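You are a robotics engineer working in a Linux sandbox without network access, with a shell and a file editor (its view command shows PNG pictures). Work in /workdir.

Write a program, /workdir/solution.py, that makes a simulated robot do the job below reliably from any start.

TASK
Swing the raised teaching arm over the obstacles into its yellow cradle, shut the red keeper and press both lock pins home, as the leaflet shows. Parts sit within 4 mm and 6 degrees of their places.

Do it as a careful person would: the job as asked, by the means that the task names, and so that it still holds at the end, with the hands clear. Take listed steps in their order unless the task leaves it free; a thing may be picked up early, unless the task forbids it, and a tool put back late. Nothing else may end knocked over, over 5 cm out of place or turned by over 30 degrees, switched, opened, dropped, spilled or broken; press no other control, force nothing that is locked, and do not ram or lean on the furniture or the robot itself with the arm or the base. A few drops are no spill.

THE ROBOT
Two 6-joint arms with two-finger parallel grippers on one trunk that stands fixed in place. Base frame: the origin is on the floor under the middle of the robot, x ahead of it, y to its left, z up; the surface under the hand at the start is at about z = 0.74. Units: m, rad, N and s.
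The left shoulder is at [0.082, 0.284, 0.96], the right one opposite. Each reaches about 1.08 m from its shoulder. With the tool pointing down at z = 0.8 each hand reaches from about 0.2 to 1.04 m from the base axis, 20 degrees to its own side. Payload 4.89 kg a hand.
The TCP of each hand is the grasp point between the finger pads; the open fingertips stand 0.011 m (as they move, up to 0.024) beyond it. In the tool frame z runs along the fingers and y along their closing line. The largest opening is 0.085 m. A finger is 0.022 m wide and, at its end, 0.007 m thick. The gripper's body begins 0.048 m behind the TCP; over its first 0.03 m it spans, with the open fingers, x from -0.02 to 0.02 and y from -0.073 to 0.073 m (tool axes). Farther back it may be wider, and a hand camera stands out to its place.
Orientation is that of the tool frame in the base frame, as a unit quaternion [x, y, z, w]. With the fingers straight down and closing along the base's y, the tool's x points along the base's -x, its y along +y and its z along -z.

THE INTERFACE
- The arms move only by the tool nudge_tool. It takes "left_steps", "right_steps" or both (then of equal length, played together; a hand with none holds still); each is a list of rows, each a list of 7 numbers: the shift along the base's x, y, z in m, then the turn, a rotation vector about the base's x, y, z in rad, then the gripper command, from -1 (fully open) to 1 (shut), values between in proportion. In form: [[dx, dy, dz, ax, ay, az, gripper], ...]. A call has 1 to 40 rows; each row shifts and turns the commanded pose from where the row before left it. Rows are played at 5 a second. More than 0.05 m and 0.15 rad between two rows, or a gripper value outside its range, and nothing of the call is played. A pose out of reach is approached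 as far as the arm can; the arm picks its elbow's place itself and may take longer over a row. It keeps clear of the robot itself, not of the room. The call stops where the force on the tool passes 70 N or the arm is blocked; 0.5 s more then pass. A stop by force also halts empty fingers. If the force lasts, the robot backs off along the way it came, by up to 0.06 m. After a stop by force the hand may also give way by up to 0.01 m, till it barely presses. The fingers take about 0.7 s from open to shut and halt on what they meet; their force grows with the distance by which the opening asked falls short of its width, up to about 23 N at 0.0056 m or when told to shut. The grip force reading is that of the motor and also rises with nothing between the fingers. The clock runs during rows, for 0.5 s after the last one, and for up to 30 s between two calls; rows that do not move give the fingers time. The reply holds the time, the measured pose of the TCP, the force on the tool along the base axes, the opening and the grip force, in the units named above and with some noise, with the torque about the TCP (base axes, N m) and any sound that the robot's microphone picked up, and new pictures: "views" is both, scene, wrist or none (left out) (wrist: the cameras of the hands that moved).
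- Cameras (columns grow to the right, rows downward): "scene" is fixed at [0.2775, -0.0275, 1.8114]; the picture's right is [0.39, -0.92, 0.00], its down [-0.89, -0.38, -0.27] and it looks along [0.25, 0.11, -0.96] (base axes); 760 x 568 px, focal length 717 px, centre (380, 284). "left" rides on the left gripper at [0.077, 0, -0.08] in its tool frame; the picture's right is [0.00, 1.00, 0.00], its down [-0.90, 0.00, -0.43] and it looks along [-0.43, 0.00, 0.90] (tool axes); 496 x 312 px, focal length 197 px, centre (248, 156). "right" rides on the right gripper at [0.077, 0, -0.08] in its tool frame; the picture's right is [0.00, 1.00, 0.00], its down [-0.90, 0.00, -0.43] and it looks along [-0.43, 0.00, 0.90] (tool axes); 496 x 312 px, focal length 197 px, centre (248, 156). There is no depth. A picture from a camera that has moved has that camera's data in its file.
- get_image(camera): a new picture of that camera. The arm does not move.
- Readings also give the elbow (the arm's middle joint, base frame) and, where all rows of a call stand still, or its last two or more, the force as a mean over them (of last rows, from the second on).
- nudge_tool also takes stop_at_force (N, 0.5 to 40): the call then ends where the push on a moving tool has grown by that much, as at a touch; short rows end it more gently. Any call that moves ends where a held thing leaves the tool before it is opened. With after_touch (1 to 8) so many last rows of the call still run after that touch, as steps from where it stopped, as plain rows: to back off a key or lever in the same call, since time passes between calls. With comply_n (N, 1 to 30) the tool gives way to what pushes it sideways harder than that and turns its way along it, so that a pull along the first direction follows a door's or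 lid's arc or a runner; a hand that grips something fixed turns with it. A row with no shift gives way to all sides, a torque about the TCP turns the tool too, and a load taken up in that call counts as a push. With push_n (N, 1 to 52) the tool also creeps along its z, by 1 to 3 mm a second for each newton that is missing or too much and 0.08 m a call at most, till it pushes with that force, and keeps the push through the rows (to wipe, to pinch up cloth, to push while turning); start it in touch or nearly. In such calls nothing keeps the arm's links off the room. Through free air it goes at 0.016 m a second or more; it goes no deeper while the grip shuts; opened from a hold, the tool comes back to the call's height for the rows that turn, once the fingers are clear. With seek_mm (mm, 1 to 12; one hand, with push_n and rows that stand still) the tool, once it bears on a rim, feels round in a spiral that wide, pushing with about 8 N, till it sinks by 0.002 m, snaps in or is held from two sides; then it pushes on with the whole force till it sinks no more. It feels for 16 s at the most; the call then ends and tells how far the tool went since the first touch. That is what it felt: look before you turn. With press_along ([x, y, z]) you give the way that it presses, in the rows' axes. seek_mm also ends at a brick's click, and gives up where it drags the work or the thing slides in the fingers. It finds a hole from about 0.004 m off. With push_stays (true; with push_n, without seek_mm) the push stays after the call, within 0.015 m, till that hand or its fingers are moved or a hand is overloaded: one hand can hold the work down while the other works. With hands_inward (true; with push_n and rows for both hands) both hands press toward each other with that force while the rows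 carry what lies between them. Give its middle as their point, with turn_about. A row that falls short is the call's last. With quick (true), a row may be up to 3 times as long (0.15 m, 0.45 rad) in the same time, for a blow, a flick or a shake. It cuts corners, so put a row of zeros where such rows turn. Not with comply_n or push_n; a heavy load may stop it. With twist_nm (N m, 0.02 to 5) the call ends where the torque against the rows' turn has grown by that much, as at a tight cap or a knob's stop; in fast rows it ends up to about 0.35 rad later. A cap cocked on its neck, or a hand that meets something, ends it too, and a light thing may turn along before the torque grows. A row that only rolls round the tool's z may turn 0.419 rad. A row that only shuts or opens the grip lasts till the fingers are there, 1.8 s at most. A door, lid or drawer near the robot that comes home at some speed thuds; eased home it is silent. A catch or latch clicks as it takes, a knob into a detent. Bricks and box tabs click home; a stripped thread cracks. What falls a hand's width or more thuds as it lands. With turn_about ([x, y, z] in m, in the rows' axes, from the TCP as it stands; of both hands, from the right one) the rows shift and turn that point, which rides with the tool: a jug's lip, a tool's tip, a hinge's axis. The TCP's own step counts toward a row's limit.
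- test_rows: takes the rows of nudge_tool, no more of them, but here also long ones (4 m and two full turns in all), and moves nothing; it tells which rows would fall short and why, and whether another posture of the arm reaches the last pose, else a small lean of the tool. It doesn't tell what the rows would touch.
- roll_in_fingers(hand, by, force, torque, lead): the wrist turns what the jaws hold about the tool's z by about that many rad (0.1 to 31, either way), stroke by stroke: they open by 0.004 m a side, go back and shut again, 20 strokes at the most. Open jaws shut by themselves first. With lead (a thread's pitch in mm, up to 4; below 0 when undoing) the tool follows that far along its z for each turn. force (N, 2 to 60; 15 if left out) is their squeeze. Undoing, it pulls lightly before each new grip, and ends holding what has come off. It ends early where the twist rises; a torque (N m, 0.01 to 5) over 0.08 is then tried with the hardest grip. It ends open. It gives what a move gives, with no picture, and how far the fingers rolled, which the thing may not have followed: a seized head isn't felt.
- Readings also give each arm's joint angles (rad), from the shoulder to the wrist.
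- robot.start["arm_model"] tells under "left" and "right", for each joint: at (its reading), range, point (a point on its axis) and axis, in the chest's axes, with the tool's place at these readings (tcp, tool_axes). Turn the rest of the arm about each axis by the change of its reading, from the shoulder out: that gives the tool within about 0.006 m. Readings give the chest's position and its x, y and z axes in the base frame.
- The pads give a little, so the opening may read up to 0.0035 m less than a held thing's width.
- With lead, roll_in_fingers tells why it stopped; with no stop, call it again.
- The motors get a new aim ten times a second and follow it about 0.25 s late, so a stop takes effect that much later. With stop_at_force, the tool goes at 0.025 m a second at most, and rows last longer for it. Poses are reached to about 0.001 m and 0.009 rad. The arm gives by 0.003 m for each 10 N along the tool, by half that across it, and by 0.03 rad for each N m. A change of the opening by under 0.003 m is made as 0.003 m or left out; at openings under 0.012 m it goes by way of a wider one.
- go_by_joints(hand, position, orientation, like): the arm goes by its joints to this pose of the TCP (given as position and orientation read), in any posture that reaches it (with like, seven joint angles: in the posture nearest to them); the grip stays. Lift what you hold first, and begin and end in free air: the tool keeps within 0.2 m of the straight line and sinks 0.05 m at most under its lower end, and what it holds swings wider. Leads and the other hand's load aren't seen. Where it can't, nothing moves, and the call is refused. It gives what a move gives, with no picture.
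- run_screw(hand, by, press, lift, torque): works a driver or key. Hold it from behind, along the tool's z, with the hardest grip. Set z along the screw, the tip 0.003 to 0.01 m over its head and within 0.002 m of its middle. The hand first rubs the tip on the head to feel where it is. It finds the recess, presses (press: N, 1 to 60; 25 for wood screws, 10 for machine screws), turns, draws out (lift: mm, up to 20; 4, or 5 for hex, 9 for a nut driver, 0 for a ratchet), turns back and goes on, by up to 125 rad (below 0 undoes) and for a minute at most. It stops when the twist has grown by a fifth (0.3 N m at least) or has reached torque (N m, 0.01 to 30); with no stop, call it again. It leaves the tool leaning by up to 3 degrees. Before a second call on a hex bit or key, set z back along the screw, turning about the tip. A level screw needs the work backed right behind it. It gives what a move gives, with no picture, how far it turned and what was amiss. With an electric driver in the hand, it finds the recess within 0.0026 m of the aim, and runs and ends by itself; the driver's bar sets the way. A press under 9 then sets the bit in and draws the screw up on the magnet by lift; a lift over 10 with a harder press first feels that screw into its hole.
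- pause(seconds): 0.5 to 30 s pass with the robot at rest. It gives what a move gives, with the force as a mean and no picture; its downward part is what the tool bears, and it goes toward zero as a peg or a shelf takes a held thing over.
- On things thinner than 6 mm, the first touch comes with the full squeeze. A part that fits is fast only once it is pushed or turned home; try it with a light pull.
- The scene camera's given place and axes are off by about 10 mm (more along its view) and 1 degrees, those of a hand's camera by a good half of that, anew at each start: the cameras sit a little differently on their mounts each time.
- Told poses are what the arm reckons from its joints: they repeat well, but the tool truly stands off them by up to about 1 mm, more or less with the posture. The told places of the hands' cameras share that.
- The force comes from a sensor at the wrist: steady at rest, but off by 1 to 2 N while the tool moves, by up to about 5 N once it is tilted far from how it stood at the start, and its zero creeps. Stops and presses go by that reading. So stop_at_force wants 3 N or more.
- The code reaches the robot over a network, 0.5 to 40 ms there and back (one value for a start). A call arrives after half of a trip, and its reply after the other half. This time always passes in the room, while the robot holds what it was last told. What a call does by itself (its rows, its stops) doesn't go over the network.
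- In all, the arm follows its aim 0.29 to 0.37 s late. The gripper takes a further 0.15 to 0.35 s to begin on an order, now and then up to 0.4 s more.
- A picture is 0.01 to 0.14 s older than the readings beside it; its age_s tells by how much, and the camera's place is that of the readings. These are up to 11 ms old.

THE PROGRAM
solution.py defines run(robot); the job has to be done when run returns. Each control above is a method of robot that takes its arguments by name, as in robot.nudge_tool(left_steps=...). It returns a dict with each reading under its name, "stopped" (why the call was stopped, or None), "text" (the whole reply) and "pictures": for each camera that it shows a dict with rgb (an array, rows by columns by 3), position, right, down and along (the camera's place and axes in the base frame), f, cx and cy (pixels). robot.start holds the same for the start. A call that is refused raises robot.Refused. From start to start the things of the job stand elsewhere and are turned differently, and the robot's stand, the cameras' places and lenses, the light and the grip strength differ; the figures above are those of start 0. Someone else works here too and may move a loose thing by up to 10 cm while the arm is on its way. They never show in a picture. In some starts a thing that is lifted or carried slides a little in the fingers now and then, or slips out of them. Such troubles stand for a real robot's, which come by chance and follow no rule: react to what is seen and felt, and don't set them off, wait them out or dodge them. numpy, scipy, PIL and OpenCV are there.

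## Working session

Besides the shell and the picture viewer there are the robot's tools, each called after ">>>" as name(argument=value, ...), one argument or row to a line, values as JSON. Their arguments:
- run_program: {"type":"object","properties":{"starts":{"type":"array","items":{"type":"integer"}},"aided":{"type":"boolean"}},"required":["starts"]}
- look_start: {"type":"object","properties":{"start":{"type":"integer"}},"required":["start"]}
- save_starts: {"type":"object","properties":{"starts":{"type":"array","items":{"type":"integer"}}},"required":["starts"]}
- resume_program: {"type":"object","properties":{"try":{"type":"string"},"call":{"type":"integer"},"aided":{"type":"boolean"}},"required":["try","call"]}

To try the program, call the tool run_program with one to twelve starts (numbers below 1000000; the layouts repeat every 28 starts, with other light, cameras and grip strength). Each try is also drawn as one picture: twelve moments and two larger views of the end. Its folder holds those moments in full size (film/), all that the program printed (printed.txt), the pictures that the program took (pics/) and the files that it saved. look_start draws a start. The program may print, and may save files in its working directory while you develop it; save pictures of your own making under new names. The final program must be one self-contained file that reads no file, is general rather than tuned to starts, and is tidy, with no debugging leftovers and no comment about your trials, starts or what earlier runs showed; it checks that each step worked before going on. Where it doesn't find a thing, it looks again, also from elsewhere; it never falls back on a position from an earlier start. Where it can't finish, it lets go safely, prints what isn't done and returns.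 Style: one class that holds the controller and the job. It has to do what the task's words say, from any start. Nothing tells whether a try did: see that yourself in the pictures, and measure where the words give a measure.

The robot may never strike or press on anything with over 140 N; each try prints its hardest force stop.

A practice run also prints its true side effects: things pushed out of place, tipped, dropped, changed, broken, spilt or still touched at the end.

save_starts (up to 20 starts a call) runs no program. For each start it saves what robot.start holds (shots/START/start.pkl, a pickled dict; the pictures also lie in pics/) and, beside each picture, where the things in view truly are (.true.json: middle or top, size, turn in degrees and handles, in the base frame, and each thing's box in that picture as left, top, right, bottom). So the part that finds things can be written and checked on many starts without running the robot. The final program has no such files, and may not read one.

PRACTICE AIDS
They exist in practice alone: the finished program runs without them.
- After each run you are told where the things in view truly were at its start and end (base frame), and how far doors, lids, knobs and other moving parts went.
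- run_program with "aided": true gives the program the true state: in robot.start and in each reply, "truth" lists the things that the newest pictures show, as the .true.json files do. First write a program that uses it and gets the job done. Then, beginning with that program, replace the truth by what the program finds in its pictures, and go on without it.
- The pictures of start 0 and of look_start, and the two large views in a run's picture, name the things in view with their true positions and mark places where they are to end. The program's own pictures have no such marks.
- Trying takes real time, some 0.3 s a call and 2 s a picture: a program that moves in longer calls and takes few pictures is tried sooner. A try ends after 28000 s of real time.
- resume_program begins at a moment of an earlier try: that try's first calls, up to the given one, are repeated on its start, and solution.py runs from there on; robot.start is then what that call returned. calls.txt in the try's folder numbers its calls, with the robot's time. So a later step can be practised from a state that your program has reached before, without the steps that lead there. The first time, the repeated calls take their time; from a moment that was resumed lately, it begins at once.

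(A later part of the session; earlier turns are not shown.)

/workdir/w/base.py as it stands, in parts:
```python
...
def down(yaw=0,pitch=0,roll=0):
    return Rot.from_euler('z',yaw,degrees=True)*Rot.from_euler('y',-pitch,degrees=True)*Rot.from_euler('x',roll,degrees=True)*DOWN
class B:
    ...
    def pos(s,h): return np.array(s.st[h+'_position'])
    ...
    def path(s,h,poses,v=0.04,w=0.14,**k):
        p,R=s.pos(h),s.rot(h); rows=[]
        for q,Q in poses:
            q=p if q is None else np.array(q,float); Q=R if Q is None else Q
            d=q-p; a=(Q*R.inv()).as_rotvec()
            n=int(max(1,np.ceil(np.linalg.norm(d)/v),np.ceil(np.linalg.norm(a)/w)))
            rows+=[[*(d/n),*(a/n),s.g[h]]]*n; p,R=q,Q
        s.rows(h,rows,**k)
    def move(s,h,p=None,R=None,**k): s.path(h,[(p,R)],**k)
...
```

View /workdir/w/a.png

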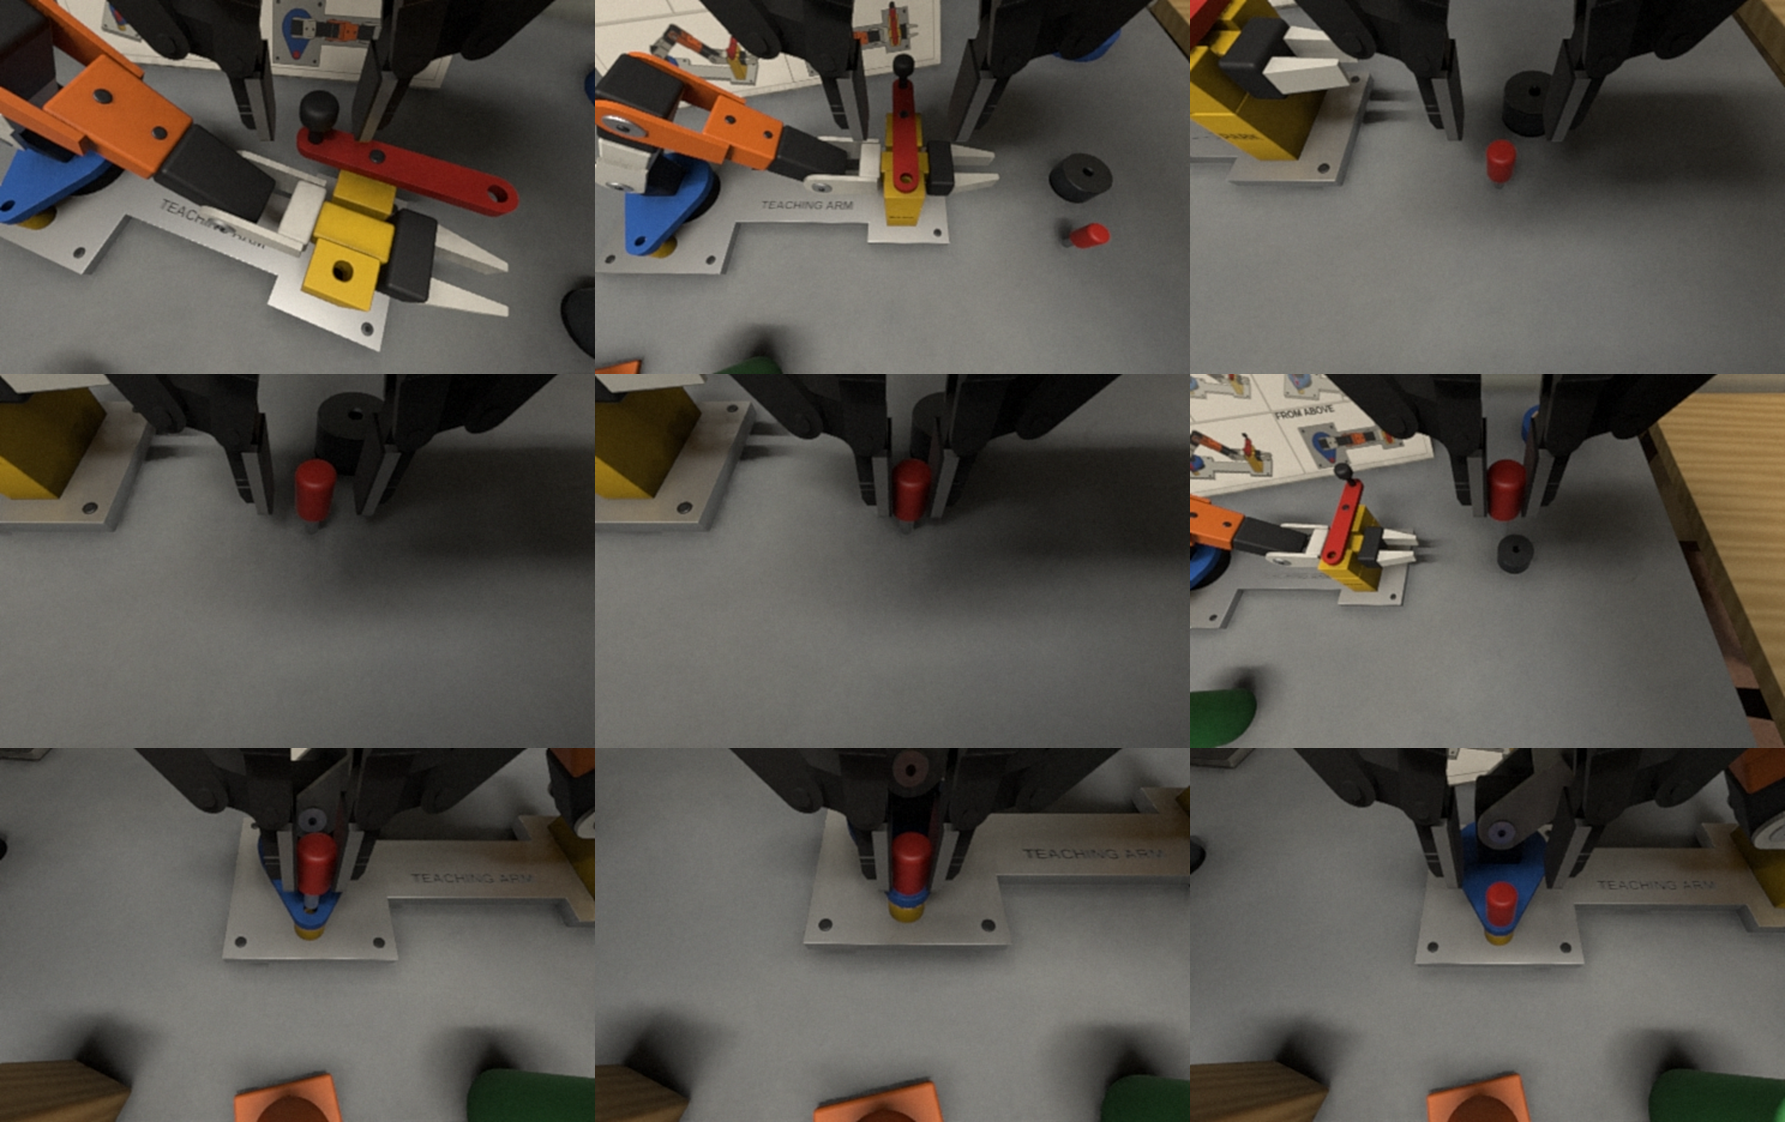

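```bash
cd /workdir; python3 - <<'E'
import json,numpy as np
c=json.load(open('shots/0/pics/000_scene.json'))
def bp(u,v,z):
    d=np.array(c['along'])+(u-380)/c['f']*np.array(c['right'])+(v-284)/c['f']*np.array(c['down']); p=np.array(c['position']); return (p+d*(z-p[2])/d[2]-[0.67,0.11,0]).round(3)
print('wall',bp(62,425,0),bp(122,295,0),'table',bp(11,240,.74),bp(752,546,.74))
E
cat w/base.py > solution.py; cat >> solution.py <<'E'
B.log=lambda s,h:None
def run(robot):
    b=B(robot); T=robot.start['truth']; out=[]
    P=np.array([t for t in T if 'upper' in t['name']][0]['pivot'])-[0,0,0.07]
    def pic(h):
        robot.pause(seconds=0.5); out.append((h,robot.get_image(camera=h)))
    for h,s in(('left',1),('right',-1)):
        b.path(h,[([*b.pos(h)[:2],1.12],None),([0.52,0.25*s,1.12],down())]); pic(h)
    b.move('right',[0.42,-0.52,1.12]); pic('right')
    for h,s in(('left',1),('right',-1)):
        b.move(h,P+[-0.08,-0.06 if s>0 else -0.16,0.27],down(0,0)); pic(h)
        for yaw in (-70,0,70):
            b.move(h,P+[-0.04,-0.115,0.17],down(yaw)); pic(h)
        b.move(h,P+[-0.07,-0.115,0.17],down(0,25)); pic(h)
        b.path(h,[(P+[-0.08,-0.115,0.3],down()),(P+[0.0,0.3 if s>0 else -0.4,0.3],down())]); pic(h)
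        if s>0:
            q=[np.array(t['centre']) for t in T if t['name']=='lock pin' and t['tilt']>10]
            for p in q:
                for yaw in(-110,-160): b.move(h,[p[0],p[1]+0.03,1.0],down(yaw)); b.move(h,[p[0]+0.02,p[1]+0.03,0.95],down(yaw)); pic(h)
                b.move(h,[p[0],p[1]+0.03,1.05])
        b.move(h,[0.42,0.52*s,1.12],down())
    pic('scene')
    pickle.dump((robot.start,out),open('data.pkl','wb'))
E
```

```text
wall [-0.575  0.644  0.   ] [-0.222  0.668  0.   ] table [-0.282  0.543  0.74 ] [-0.265 -0.652  0.74 ]
```

>>> run_program(
  starts=[1,4,7,12,17,20,23,26],
  aided=true,
)

```text
start 1: the program ran to its end; ended at 62 s after 49 calls; force stops 0; side effects: none; picture: runs/007_start1/film.png
truly, at the start (base frame, m): lock pin middle [0.766, 0.374, 0.763], turned 18.0 degrees; lock pin middle [0.867, -0.03, 0.763], turned 76.0 degrees; teaching arm hand middle [0.689, 0.232, 0.909], turned to -42.0 degrees (shut 0.0, open -42.0); green cylinder middle [0.6, -0.1, 0.775], turned -90.0 degrees; marker cone middle [0.59, 0.02, 0.792], turned -78.0 degrees; teaching arm upper link middle [0.757, 0.045, 0.869], turned to 16.0 degrees (shut 0.0, open 16.0); teaching arm forearm middle [0.726, 0.13, 0.906], turned to 28.0 degrees (shut 0.0, open 28.0); keeper bar middle [0.806, -0.22, 0.832], turned to 90.0 degrees (shut 0.0, open 90.0); wooden pillar middle [0.6, 0.14, 0.782], turned -110.0 degrees; teaching arm turntable middle [0.774, 0.011, 0.786], turned to -160.0 degrees (shut 0.0, open -160.0); pin holder middle [0.79, 0.31, 0.753], turned -90.0 degrees
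truly, at the end (base frame, m): lock pin middle [0.766, 0.374, 0.763], turned 18.0 degrees; lock pin middle [0.867, -0.03, 0.763], turned 76.0 degrees; teaching arm hand middle [0.689, 0.232, 0.909], turned to -42.0 degrees (shut 0.0, open -42.0)
truly, parts that move: teaching arm hand turns from 0 (shut) to -42 (open) degrees: -42 at the start, -42 to -42 on the way, -42 at the end; teaching arm upper link turns from 0 (shut) to 16 (open) degrees: 16 at the start, 16 to 16 on the way, 16 at the end; teaching arm forearm turns from 0 (shut) to 28 (open) degrees: 28 at the start, 28 to 28 on the way, 28 at the end; keeper bar turns from 0 (shut) to 90 (open) degrees: 90 at the start, 90 to 90 on the way, 90 at the end; teaching arm turntable turns from 0 (shut) to -160 (open) degrees: -160 at the start, -160 to -160 on the way, -160 at the end

start 4: the program ran to its end; ended at 60 s after 49 calls; force stops 0; side effects: none; picture: runs/007_start4/film.png
truly, at the start (base frame, m): lock pin middle [0.662, 0.364, 0.763], turned -7.0 degrees; lock pin middle [0.47, -0.288, 0.763], turned -32.0 degrees; teaching arm hand middle [0.489, 0.282, 0.909], turned to -42.0 degrees (shut 0.0, open -42.0); teaching arm forearm middle [0.526, 0.18, 0.906], turned to 28.0 degrees (shut 0.0, open 28.0); keeper bar middle [0.606, -0.17, 0.832], turned to 90.0 degrees (shut 0.0, open 90.0); teaching arm upper link middle [0.557, 0.095, 0.869], turned to 16.0 degrees (shut 0.0, open 16.0); pin holder middle [0.59, 0.36, 0.753], turned -90.0 degrees; wooden pillar middle [0.4, 0.19, 0.782], turned -110.0 degrees; pin holder middle [0.59, -0.36, 0.753], turned -90.0 degrees; teaching arm turntable middle [0.574, 0.061, 0.786], turned to -160.0 degrees (shut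 0.0, open -160.0); green cylinder middle [0.4, -0.05, 0.775], turned -90.0 degrees; leaflet middle [0.825, 0.01, 0.873], turned -98.0 degrees; marker cone middle [0.39, 0.07, 0.792], turned -78.0 degrees
truly, at the end (base frame, m): lock pin middle [0.662, 0.364, 0.763], turned -7.0 degrees; lock pin middle [0.47, -0.288, 0.763], turned -32.0 degrees; teaching arm hand middle [0.489, 0.282, 0.909], turned to -42.0 degrees (shut 0.0, open -42.0); teaching arm forearm middle [0.526, 0.18, 0.906], turned to 28.0 degrees (shut 0.0, open 28.0); pin holder middle [0.59, -0.36, 0.753], turned -90.0 degrees; pin holder middle [0.59, 0.36, 0.753], turned -90.0 degrees
truly, parts that move: teaching arm hand turns from 0 (shut) to -42 (open) degrees: -42 at the start, -42 to -42 on the way, -42 at the end; teaching arm forearm turns from 0 (shut) to 28 (open) degrees: 28 at the start, 28 to 28 on the way, 28 at the end; keeper bar turns from 0 (shut) to 90 (open) degrees: 90 at the start, 90 to 90 on the way, 90 at the end; teaching arm upper link turns from 0 (shut) to 16 (open) degrees: 16 at the start, 16 to 16 on the way, 16 at the end; teaching arm turntable turns from 0 (shut) to -160 (open) degrees: -160 at the start, -160 to -160 on the way, -160 at the end

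start 7: the program ran to its end; ended at 59 s after 49 calls; force stops 0; side effects: none; picture: runs/007_start7/film.png
truly, at the start (base frame, m): lock pin middle [0.639, 0.154, 0.763], turned -104.0 degrees; lock pin middle [0.709, -0.212, 0.763], turned -20.0 degrees; teaching arm forearm middle [0.526, 0.18, 0.906], turned to 28.0 degrees (shut 0.0, open 28.0); teaching arm hand middle [0.489, 0.282, 0.909], turned to -42.0 degrees (shut 0.0, open -42.0); teaching arm upper link middle [0.557, 0.095, 0.869], turned to 16.0 degrees (shut 0.0, open 16.0); pin holder middle [0.59, -0.36, 0.753], turned -90.0 degrees; keeper bar middle [0.606, -0.17, 0.832], turned to 90.0 degrees (shut 0.0, open 90.0); wooden pillar middle [0.4, 0.19, 0.782], turned -110.0 degrees; masking tape middle [0.85, -0.44, 0.752], turned -83.0 degrees; teaching arm turntable middle [0.574, 0.061, 0.786], turned to -160.0 degrees (shut 0.0, open -160.0); pin holder middle [0.59, 0.36, 0.753], turned -90.0 degrees; marker cone middle [0.39, 0.07, 0.792], turned -78.0 degrees; leaflet middle [0.783, 0.074, 0.873], turned -88.0 degrees; green cylinder middle [0.4, -0.05, 0.775], turned -90.0 degrees
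truly, at the end (base frame, m): lock pin middle [0.639, 0.154, 0.763], turned -104.0 degrees; lock pin middle [0.709, -0.212, 0.763], turned -20.0 degrees; teaching arm hand middle [0.489, 0.282, 0.909], turned to -42.0 degrees (shut 0.0, open -42.0); teaching arm forearm middle [0.526, 0.18, 0.906], turned to 28.0 degrees (shut 0.0, open 28.0); pin holder middle [0.59, 0.36, 0.753], turned -90.0 degrees; pin holder middle [0.59, -0.36, 0.753], turned -90.0 degrees
truly, parts that move: teaching arm forearm turns from 0 (shut) to 28 (open) degrees: 28 at the start, 28 to 28 on the way, 28 at the end; teaching arm hand turns from 0 (shut) to -42 (open) degrees: -42 at the start, -42 to -42 on the way, -42 at the end; teaching arm upper link turns from 0 (shut) to 16 (open) degrees: 16 at the start, 16 to 16 on the way, 16 at the end; keeper bar turns from 0 (shut) to 90 (open) degrees: 90 at the start, 90 to 90 on the way, 90 at the end; teaching arm turntable turns from 0 (shut) to -160 (open) degrees: -160 at the start, -160 to -160 on the way, -160 at the end

start 12: the program ran to its end; ended at 60 s after 49 calls; force stops 0; side effects: none; picture: runs/007_start12/film.png
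truly, at the start (base frame, m): lock pin middle [0.685, 0.176, 0.763], turned -162.0 degrees; lock pin middle [0.608, -0.288, 0.763], turned -170.0 degrees; teaching arm forearm middle [0.626, 0.23, 0.906], turned to 28.0 degrees (shut 0.0, open 28.0); teaching arm hand middle [0.589, 0.332, 0.909], turned to -42.0 degrees (shut 0.0, open -42.0); pin holder middle [0.69, -0.31, 0.753], turned -90.0 degrees; teaching arm upper link middle [0.657, 0.145, 0.869], turned to 16.0 degrees (shut 0.0, open 16.0); keeper bar middle [0.706, -0.12, 0.832], turned to 90.0 degrees (shut 0.0, open 90.0); wooden pillar middle [0.5, 0.24, 0.782], turned -110.0 degrees; marker cone middle [0.49, 0.12, 0.792], turned -78.0 degrees; teaching arm turntable middle [0.674, 0.111, 0.786], turned to -160.0 degrees (shut 0.0, open -160.0); green cylinder middle [0.5, 0.0, 0.775], turned -90.0 degrees; masking tape middle [0.95, -0.39, 0.752], turned -83.0 degrees
truly, at the end (base frame, m): lock pin middle [0.685, 0.176, 0.763], turned -162.0 degrees; lock pin middle [0.608, -0.288, 0.763], turned -170.0 degrees; teaching arm hand middle [0.589, 0.332, 0.909], turned to -42.0 degrees (shut 0.0, open -42.0); teaching arm forearm middle [0.626, 0.23, 0.906], turned to 28.0 degrees (shut 0.0, open 28.0); wooden pillar middle [0.5, 0.24, 0.782], turned -110.0 degrees
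truly, parts that move: teaching arm forearm turns from 0 (shut) to 28 (open) degrees: 28 at the start, 28 to 28 on the way, 28 at the end; teaching arm hand turns from 0 (shut) to -42 (open) degrees: -42 at the start, -42 to -42 on the way, -42 at the end; teaching arm upper link turns from 0 (shut) to 16 (open) degrees: 16 at the start, 16 to 16 on the way, 16 at the end; keeper bar turns from 0 (shut) to 90 (open) degrees: 90 at the start, 90 to 90 on the way, 90 at the end; teaching arm turntable turns from 0 (shut) to -160 (open) degrees: -160 at the start, -160 to -160 on the way, -160 at the end

start 17: the program ran to its end; ended at 72 s after 58 calls; force stops 0; side effects: none; picture: runs/007_start17/film.png
truly, at the start (base frame, m): lock pin middle [0.625, 0.063, 0.759], turned 168.0 degrees; lock pin middle [0.531, -0.116, 0.763], turned -85.0 degrees; teaching arm forearm middle [0.526, 0.13, 0.906], turned to 28.0 degrees (shut 0.0, open 28.0); teaching arm hand middle [0.489, 0.232, 0.909], turned to -42.0 degrees (shut 0.0, open -42.0); teaching arm upper link middle [0.557, 0.045, 0.869], turned to 16.0 degrees (shut 0.0, open 16.0); keeper bar middle [0.606, -0.22, 0.832], turned to 90.0 degrees (shut 0.0, open 90.0); pin holder middle [0.59, 0.31, 0.753], turned -90.0 degrees; teaching arm turntable middle [0.574, 0.011, 0.786], turned to -160.0 degrees (shut 0.0, open -160.0); wooden pillar middle [0.4, 0.14, 0.782], turned -110.0 degrees; green cylinder middle [0.4, -0.1, 0.775], turned -90.0 degrees; pin holder middle [0.59, -0.41, 0.753], turned -90.0 degrees; leaflet middle [0.776, -0.157, 0.873], turned -97.0 degrees; marker cone middle [0.39, 0.02, 0.792], turned -78.0 degrees; notebook middle [0.85, 0.39, 0.746],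 turned -97.0 degrees
truly, at the end (base frame, m): lock pin middle [0.625, 0.063, 0.759], turned 168.0 degrees; lock pin middle [0.531, -0.116, 0.763], turned -85.0 degrees; teaching arm hand middle [0.489, 0.232, 0.909], turned to -42.0 degrees (shut 0.0, open -42.0); pin holder middle [0.59, -0.41, 0.753], turned -90.0 degrees
truly, parts that move: teaching arm forearm turns from 0 (shut) to 28 (open) degrees: 28 at the start, 28 to 28 on the way, 28 at the end; teaching arm hand turns from 0 (shut) to -42 (open) degrees: -42 at the start, -42 to -42 on the way, -42 at the end; teaching arm upper link turns from 0 (shut) to 16 (open) degrees: 16 at the start, 16 to 16 on the way, 16 at the end; keeper bar turns from 0 (shut) to 90 (open) degrees: 90 at the start, 90 to 90 on the way, 90 at the end; teaching arm turntable turns from 0 (shut) to -160 (open) degrees: -160 at the start, -160 to -160 on the way, -160 at the end

start 20: the program ran to its end; ended at 60 s after 49 calls; force stops 0; side effects: none; picture: runs/007_start20/film.png
truly, at the start (base frame, m): lock pin middle [0.502, 0.32, 0.763], turned 56.0 degrees; lock pin middle [0.484, -0.163, 0.763], turned -47.0 degrees; teaching arm forearm middle [0.476, 0.33, 0.906], turned to 28.0 degrees (shut 0.0, open 28.0); teaching arm hand middle [0.439, 0.432, 0.909], turned to -42.0 degrees (shut 0.0, open -42.0); keeper bar middle [0.556, -0.02, 0.832], turned to 90.0 degrees (shut 0.0, open 90.0); teaching arm upper link middle [0.507, 0.245, 0.869], turned to 16.0 degrees (shut 0.0, open 16.0); pin holder middle [0.54, -0.21, 0.753], turned -90.0 degrees; leaflet middle [0.746, 0.01, 0.873], turned -94.0 degrees; pin holder middle [0.54, 0.51, 0.753], turned -90.0 degrees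; teaching arm turntable middle [0.524, 0.211, 0.786], turned to -160.0 degrees (shut 0.0, open -160.0); wooden pillar middle [0.35, 0.34, 0.782], turned -110.0 degrees; green cylinder middle [0.35, 0.1, 0.775], turned -90.0 degrees; marker cone middle [0.34, 0.22, 0.792], turned -78.0 degrees; masking tape middle [0.8, -0.29, 0.752], turned -83.0 degrees; notebook middle [0.8, 0.59, 0.746], turned -97.0 degrees
truly, at the end (base frame, m): lock pin middle [0.502, 0.32, 0.763], turned 56.0 degrees; lock pin middle [0.484, -0.163, 0.763], turned -47.0 degrees; teaching arm hand middle [0.439, 0.432, 0.909], turned to -42.0 degrees (shut 0.0, open -42.0); teaching arm forearm middle [0.476, 0.33, 0.906], turned to 28.0 degrees (shut 0.0, open 28.0); teaching arm upper link middle [0.507, 0.245, 0.869], turned to 16.0 degrees (shut 0.0, open 16.0); pin holder middle [0.54, 0.51, 0.753], turned -90.0 degrees; wooden pillar middle [0.35, 0.34, 0.782], turned -110.0 degrees
truly, parts that move: teaching arm forearm turns from 0 (shut) to 28 (open) degrees: 28 at the start, 28 to 28 on the way, 28 at the end; teaching arm hand turns from 0 (shut) to -42 (open) degrees: -42 at the start, -42 to -42 on the way, -42 at the end; keeper bar turns from 0 (shut) to 90 (open) degrees: 90 at the start, 90 to 90 on the way, 90 at the end; teaching arm upper link turns from 0 (shut) to 16 (open) degrees: 16 at the start, 16 to 16 on the way, 16 at the end; teaching arm turntable turns from 0 (shut) to -160 (open) degrees: -160 at the start, -160 to -160 on the way, -160 at the end

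start 23: the program ran to its end; ended at 62 s after 49 calls; force stops 0; side effects: none; picture: runs/007_start23/film.png
truly, at the start (base frame, m): lock pin middle [0.848, 0.126, 0.763], turned -45.0 degrees; lock pin middle [0.647, -0.457, 0.763], turned 59.0 degrees; teaching arm forearm middle [0.676, 0.131, 0.906], turned to 28.0 degrees (shut 0.0, open 28.0); teaching arm hand middle [0.639, 0.232, 0.909], turned to -42.0 degrees (shut 0.0, open -42.0); teaching arm upper link middle [0.707, 0.045, 0.869], turned to 16.0 degrees (shut 0.0, open 16.0); wooden pillar middle [0.55, 0.14, 0.782], turned -110.0 degrees; marker cone middle [0.54, 0.02, 0.792], turned -78.0 degrees; teaching arm turntable middle [0.724, 0.012, 0.786], turned to -160.0 degrees (shut 0.0, open -160.0); green cylinder middle [0.55, -0.1, 0.775], turned -90.0 degrees; keeper bar middle [0.756, -0.22, 0.832], turned to 90.0 degrees (shut 0.0, open 90.0); pin holder middle [0.74, -0.41, 0.753], turned -90.0 degrees; pin holder middle [0.74, 0.31, 0.753], turned -90.0 degrees; leaflet middle [1.006, 0.041, 0.873], turned -91.0 degrees
truly, at the end (base frame, m): lock pin middle [0.848, 0.126, 0.763], turned -45.0 degrees; lock pin middle [0.647, -0.457, 0.763], turned 59.0 degrees; teaching arm hand middle [0.639, 0.232, 0.909], turned to -42.0 degrees (shut 0.0, open -42.0)
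truly, parts that move: teaching arm forearm turns from 0 (shut) to 28 (open) degrees: 28 at the start, 28 to 28 on the way, 28 at the end; teaching arm hand turns from 0 (shut) to -42 (open) degrees: -42 at the start, -42 to -42 on the way, -42 at the end; teaching arm upper link turns from 0 (shut) to 16 (open) degrees: 16 at the start, 16 to 16 on the way, 16 at the end; teaching arm turntable turns from 0 (shut) to -160 (open) degrees: -160 at the start, -160 to -160 on the way, -160 at the end; keeper bar turns from 0 (shut) to 90 (open) degrees: 90 at the start, 90 to 90 on the way, 90 at the end

start 26: the program ran to its end; ended at 60 s after 49 calls; force stops 0; side effects: none; picture: runs/007_start26/film.png
truly, at the start (base frame, m): lock pin middle [0.567, 0.149, 0.763], turned 146.0 degrees; lock pin middle [0.539, -0.305, 0.763], turned 44.0 degrees; teaching arm hand middle [0.539, 0.232, 0.909], turned to -42.0 degrees (shut 0.0, open -42.0); teaching arm forearm middle [0.576, 0.13, 0.906], turned to 28.0 degrees (shut 0.0, open 28.0); teaching arm upper link middle [0.607, 0.045, 0.869], turned to 16.0 degrees (shut 0.0, open 16.0); keeper bar middle [0.656, -0.22, 0.832], turned to 90.0 degrees (shut 0.0, open 90.0); wooden pillar middle [0.45, 0.14, 0.782], turned -110.0 degrees; pin holder middle [0.64, -0.41, 0.753], turned -90.0 degrees; teaching arm turntable middle [0.624, 0.012, 0.786], turned to -160.0 degrees (shut 0.0, open -160.0); marker cone middle [0.44, 0.02, 0.792], turned -78.0 degrees; pin holder middle [0.64, 0.31, 0.753], turned -90.0 degrees; green cylinder middle [0.45, -0.1, 0.775], turned -90.0 degrees
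truly, at the end (base frame, m): lock pin middle [0.567, 0.149, 0.763], turned 146.0 degrees; lock pin middle [0.539, -0.305, 0.763], turned 44.0 degrees; teaching arm hand middle [0.539, 0.232, 0.909], turned to -42.0 degrees (shut 0.0, open -42.0); pin holder middle [0.64, -0.41, 0.753], turned -90.0 degrees
truly, parts that move: teaching arm hand turns from 0 (shut) to -42 (open) degrees: -42 at the start, -42 to -42 on the way, -42 at the end; teaching arm forearm turns from 0 (shut) to 28 (open) degrees: 28 at the start, 28 to 28 on the way, 28 at the end; teaching arm upper link turns from 0 (shut) to 16 (open) degrees: 16 at the start, 16 to 16 on the way, 16 at the end; keeper bar turns from 0 (shut) to 90 (open) degrees: 90 at the start, 90 to 90 on the way, 90 at the end; teaching arm turntable turns from 0 (shut) to -160 (open) degrees: -160 at the start, -160 to -160 on the way, -160 at the end
```

```bash
cd /workdir; python3 - <<'E'
import pickle,numpy as np,cv2
from scipy.spatial.transform import Rotation as Rot
np.set_printoptions(precision=2,suppress=True,linewidth=200)
for s in (1,4,17):
  st,D=pickle.load(open(f'runs/007_start{s}/data.pkl','rb'))
  for hh in ('left','right'):
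    A=[];b=[];e=[]
    for h,r in D:
        if h!=hh: continue
        p=r['pictures'][h]; M=np.array([p['right'],p['down'],p['along']]).T
        A.append(np.c_[M,np.eye(3)]); b.append(np.array(p['position'])-r[h+'_position'])
        e.append(Rot.from_quat(r[h+'_orientation']).as_matrix().T@M)
    x,*_=np.linalg.lstsq(np.vstack(A),np.concatenate(b),rcond=None)
    print(s,hh,x*1000,np.std(np.vstack(A)@x-np.concatenate(b))*1000,np.mean(e,0)[:,2]*100,np.std(e,0).max()*1000)
print(r['scene' and 'left_orientation'],r['left_joint angles'])
ims=[r['pictures'][h]['rgb'][::-1,::-1] for h,r in D if h!='scene']
cv2.imwrite('w/a.png',np.vstack([np.hstack(ims[i:i+4]) for i in (0,4,8)])[...,::-1])
E
```

```text
Traceback (most recent call last):
  File "<stdin>", line 11, in <module>
KeyError: 'left_position'
```

View /workdir/w/a.png

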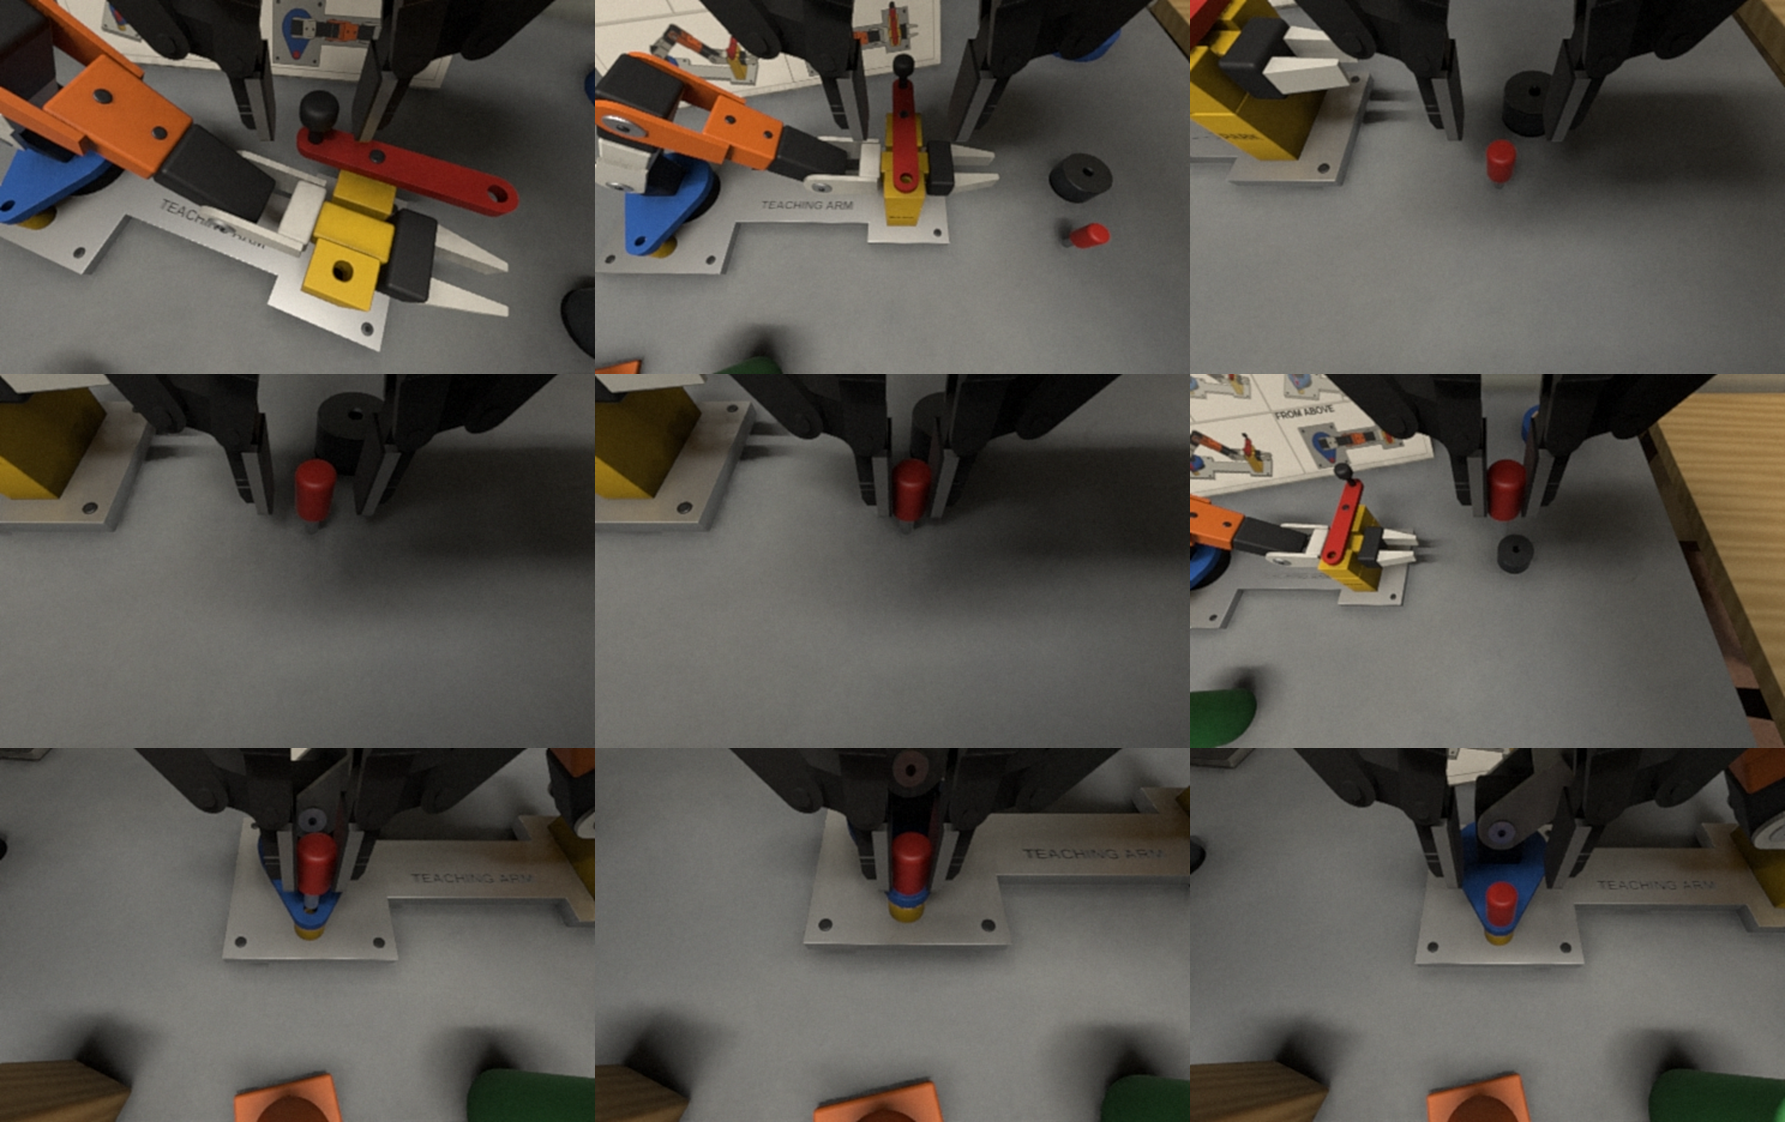

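```bash
cd /workdir; sed -i 's/robot.pause(seconds=0.5); out.append((h,robot.get_image(camera=h)))/r=robot.pause(seconds=0.5); r["pictures"]=robot.get_image(camera=h)["pictures"]; out.append((h,r))/' solution.py; cat > w/chk.py <<'E'
import pickle,numpy as np,cv2
from scipy.spatial.transform import Rotation as Rot
np.set_printoptions(precision=2,suppress=True,linewidth=200)
for s in (4,17):
  st,D=pickle.load(open(f'runs/008_start{s}/data.pkl','rb'))
  for hh in ('left','right'):
    A=[];b=[];e=[]
    for h,r in D:
        if h!=hh: continue
        p=r['pictures'][h]; M=np.array([p['right'],p['down'],p['along']]).T
        A.append(np.c_[M,np.eye(3)]); b.append(np.array(p['position'])-r[h+'_position'])
        e.append(Rot.from_quat(r[h+'_orientation']).as_matrix().T@M)
    x,*_=np.linalg.lstsq(np.vstack(A),np.concatenate(b),rcond=None)
    print(s,hh,x*1000,np.std(np.vstack(A)@x-np.concatenate(b))*1000,np.mean(e,0)[:,2]*100,np.std(e,0).max()*1000)
print(r['scene' and 'left_orientation'],r['left_joint angles'])
ims=[r['pictures'][h]['rgb'][::-1,::-1] for h,r in D if h!='scene']
cv2.imwrite('w/a.png',np.vstack([np.hstack(ims[i:i+4]) for i in (0,4,8)])[...,::-1])
E
```

```text
(no output)
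```

>>> run_program(
  starts=[4,17],
  aided=true,
)

```text
start 4: the program ran to its end; ended at 58 s after 49 calls; force stops 0; side effects: none; picture: runs/008_start4/film.png
truly, at the start (base frame, m): lock pin middle [0.662, 0.364, 0.763], turned -7.0 degrees; lock pin middle [0.47, -0.288, 0.763], turned -32.0 degrees; teaching arm hand middle [0.489, 0.282, 0.909], turned to -42.0 degrees (shut 0.0, open -42.0); teaching arm forearm middle [0.526, 0.18, 0.906], turned to 28.0 degrees (shut 0.0, open 28.0); keeper bar middle [0.606, -0.17, 0.832], turned to 90.0 degrees (shut 0.0, open 90.0); teaching arm upper link middle [0.557, 0.095, 0.869], turned to 16.0 degrees (shut 0.0, open 16.0); pin holder middle [0.59, 0.36, 0.753], turned -90.0 degrees; wooden pillar middle [0.4, 0.19, 0.782], turned -110.0 degrees; pin holder middle [0.59, -0.36, 0.753], turned -90.0 degrees; teaching arm turntable middle [0.574, 0.061, 0.786], turned to -160.0 degrees (shut 0.0, open -160.0); green cylinder middle [0.4, -0.05, 0.775], turned -90.0 degrees; leaflet middle [0.825, 0.01, 0.873], turned -98.0 degrees; marker cone middle [0.39, 0.07, 0.792], turned -78.0 degrees
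truly, at the end (base frame, m): lock pin middle [0.662, 0.364, 0.763], turned -7.0 degrees; lock pin middle [0.47, -0.288, 0.763], turned -32.0 degrees; teaching arm hand middle [0.489, 0.282, 0.909], turned to -42.0 degrees (shut 0.0, open -42.0); teaching arm forearm middle [0.526, 0.18, 0.906], turned to 28.0 degrees (shut 0.0, open 28.0); pin holder middle [0.59, 0.36, 0.753], turned -90.0 degrees; pin holder middle [0.59, -0.36, 0.753], turned -90.0 degrees
truly, parts that move: teaching arm hand turns from 0 (shut) to -42 (open) degrees: -42 at the start, -42 to -42 on the way, -42 at the end; teaching arm forearm turns from 0 (shut) to 28 (open) degrees: 28 at the start, 28 to 28 on the way, 28 at the end; keeper bar turns from 0 (shut) to 90 (open) degrees: 90 at the start, 90 to 90 on the way, 90 at the end; teaching arm upper link turns from 0 (shut) to 16 (open) degrees: 16 at the start, 16 to 16 on the way, 16 at the end; teaching arm turntable turns from 0 (shut) to -160 (open) degrees: -160 at the start, -160 to -160 on the way, -160 at the end

start 17: the program ran to its end; ended at 73 s after 58 calls; force stops 0; side effects: none; picture: runs/008_start17/film.png
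truly, at the start (base frame, m): lock pin middle [0.625, 0.063, 0.759], turned 168.0 degrees; lock pin middle [0.531, -0.116, 0.763], turned -85.0 degrees; teaching arm forearm middle [0.526, 0.13, 0.906], turned to 28.0 degrees (shut 0.0, open 28.0); teaching arm hand middle [0.489, 0.232, 0.909], turned to -42.0 degrees (shut 0.0, open -42.0); teaching arm upper link middle [0.557, 0.045, 0.869], turned to 16.0 degrees (shut 0.0, open 16.0); keeper bar middle [0.606, -0.22, 0.832], turned to 90.0 degrees (shut 0.0, open 90.0); pin holder middle [0.59, 0.31, 0.753], turned -90.0 degrees; teaching arm turntable middle [0.574, 0.011, 0.786], turned to -160.0 degrees (shut 0.0, open -160.0); wooden pillar middle [0.4, 0.14, 0.782], turned -110.0 degrees; green cylinder middle [0.4, -0.1, 0.775], turned -90.0 degrees; pin holder middle [0.59, -0.41, 0.753], turned -90.0 degrees; leaflet middle [0.776, -0.157, 0.873], turned -97.0 degrees; marker cone middle [0.39, 0.02, 0.792], turned -78.0 degrees; notebook middle [0.85, 0.39, 0.746], turned -97.0 degrees
truly, at the end (base frame, m): lock pin middle [0.625, 0.063, 0.759], turned 168.0 degrees; lock pin middle [0.531, -0.116, 0.763], turned -85.0 degrees; teaching arm hand middle [0.489, 0.232, 0.909], turned to -42.0 degrees (shut 0.0, open -42.0); pin holder middle [0.59, -0.41, 0.753], turned -90.0 degrees
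truly, parts that move: teaching arm forearm turns from 0 (shut) to 28 (open) degrees: 28 at the start, 28 to 28 on the way, 28 at the end; teaching arm hand turns from 0 (shut) to -42 (open) degrees: -42 at the start, -42 to -42 on the way, -42 at the end; teaching arm upper link turns from 0 (shut) to 16 (open) degrees: 16 at the start, 16 to 16 on the way, 16 at the end; keeper bar turns from 0 (shut) to 90 (open) degrees: 90 at the start, 90 to 90 on the way, 90 at the end; teaching arm turntable turns from 0 (shut) to -160 (open) degrees: -160 at the start, -160 to -160 on the way, -160 at the end
```

```bash
cd /workdir; python3 w/chk.py
```

```text
4 left [   0.16  -35.13 -105.23   -0.53   -0.36    0.37] 0.118255230251911 [-43.02   0.17  90.28] 1.003970863110195
4 right [   0.04  -34.88 -105.55    1.24   -0.26   -0.98] 0.10877983290767097 [-43.01   0.11  90.28] 1.229098844384551
17 left [  -0.03  -34.82 -105.58   -0.73   -0.07   -0.05] 0.10591749597266899 [-43.    -0.    90.28] 0.5914077006770248
17 right [   0.11  -35.28 -104.75    0.68   -1.25   -0.23] 0.1243440489597022 [-43.05  -0.02  90.26] 0.7670541114079984
[-0.002, 1.0, 0.0, -0.001] [-0.637, -0.339, 0.0, 1.906, 1.566, 1.573, -0.634]
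```

View /workdir/w/a.png

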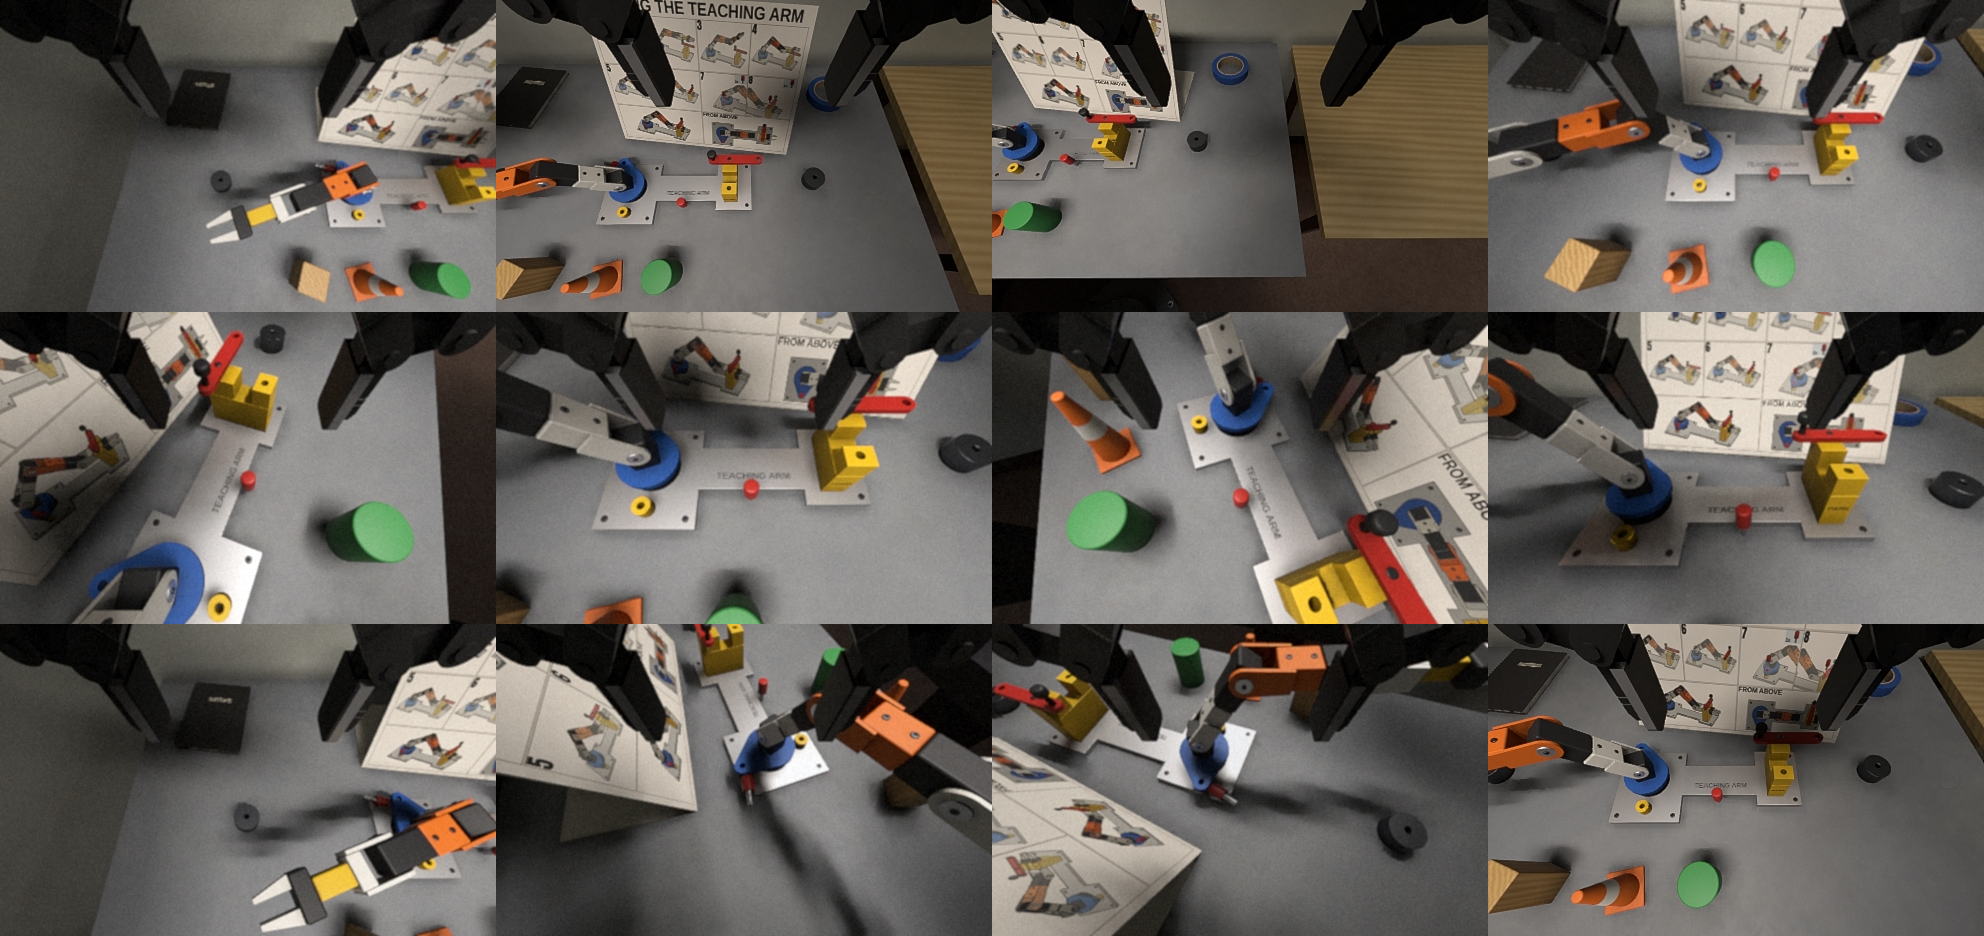

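```bash
cd /workdir; python3 - <<'E'
import cv2,numpy as np
a=cv2.imread('w/a.png')
cs=[(755,780),(1212,782),(385,805),(328,168)]
o=np.hstack([cv2.resize(a[y-35:y+35,x-35:x+35],None,fx=6,fy=6,interpolation=cv2.INTER_CUBIC) for x,y in cs])
cv2.imwrite('w/b.png',(255*(o/255)**0.6).astype(np.uint8))
E
```

```text
(no output)
```

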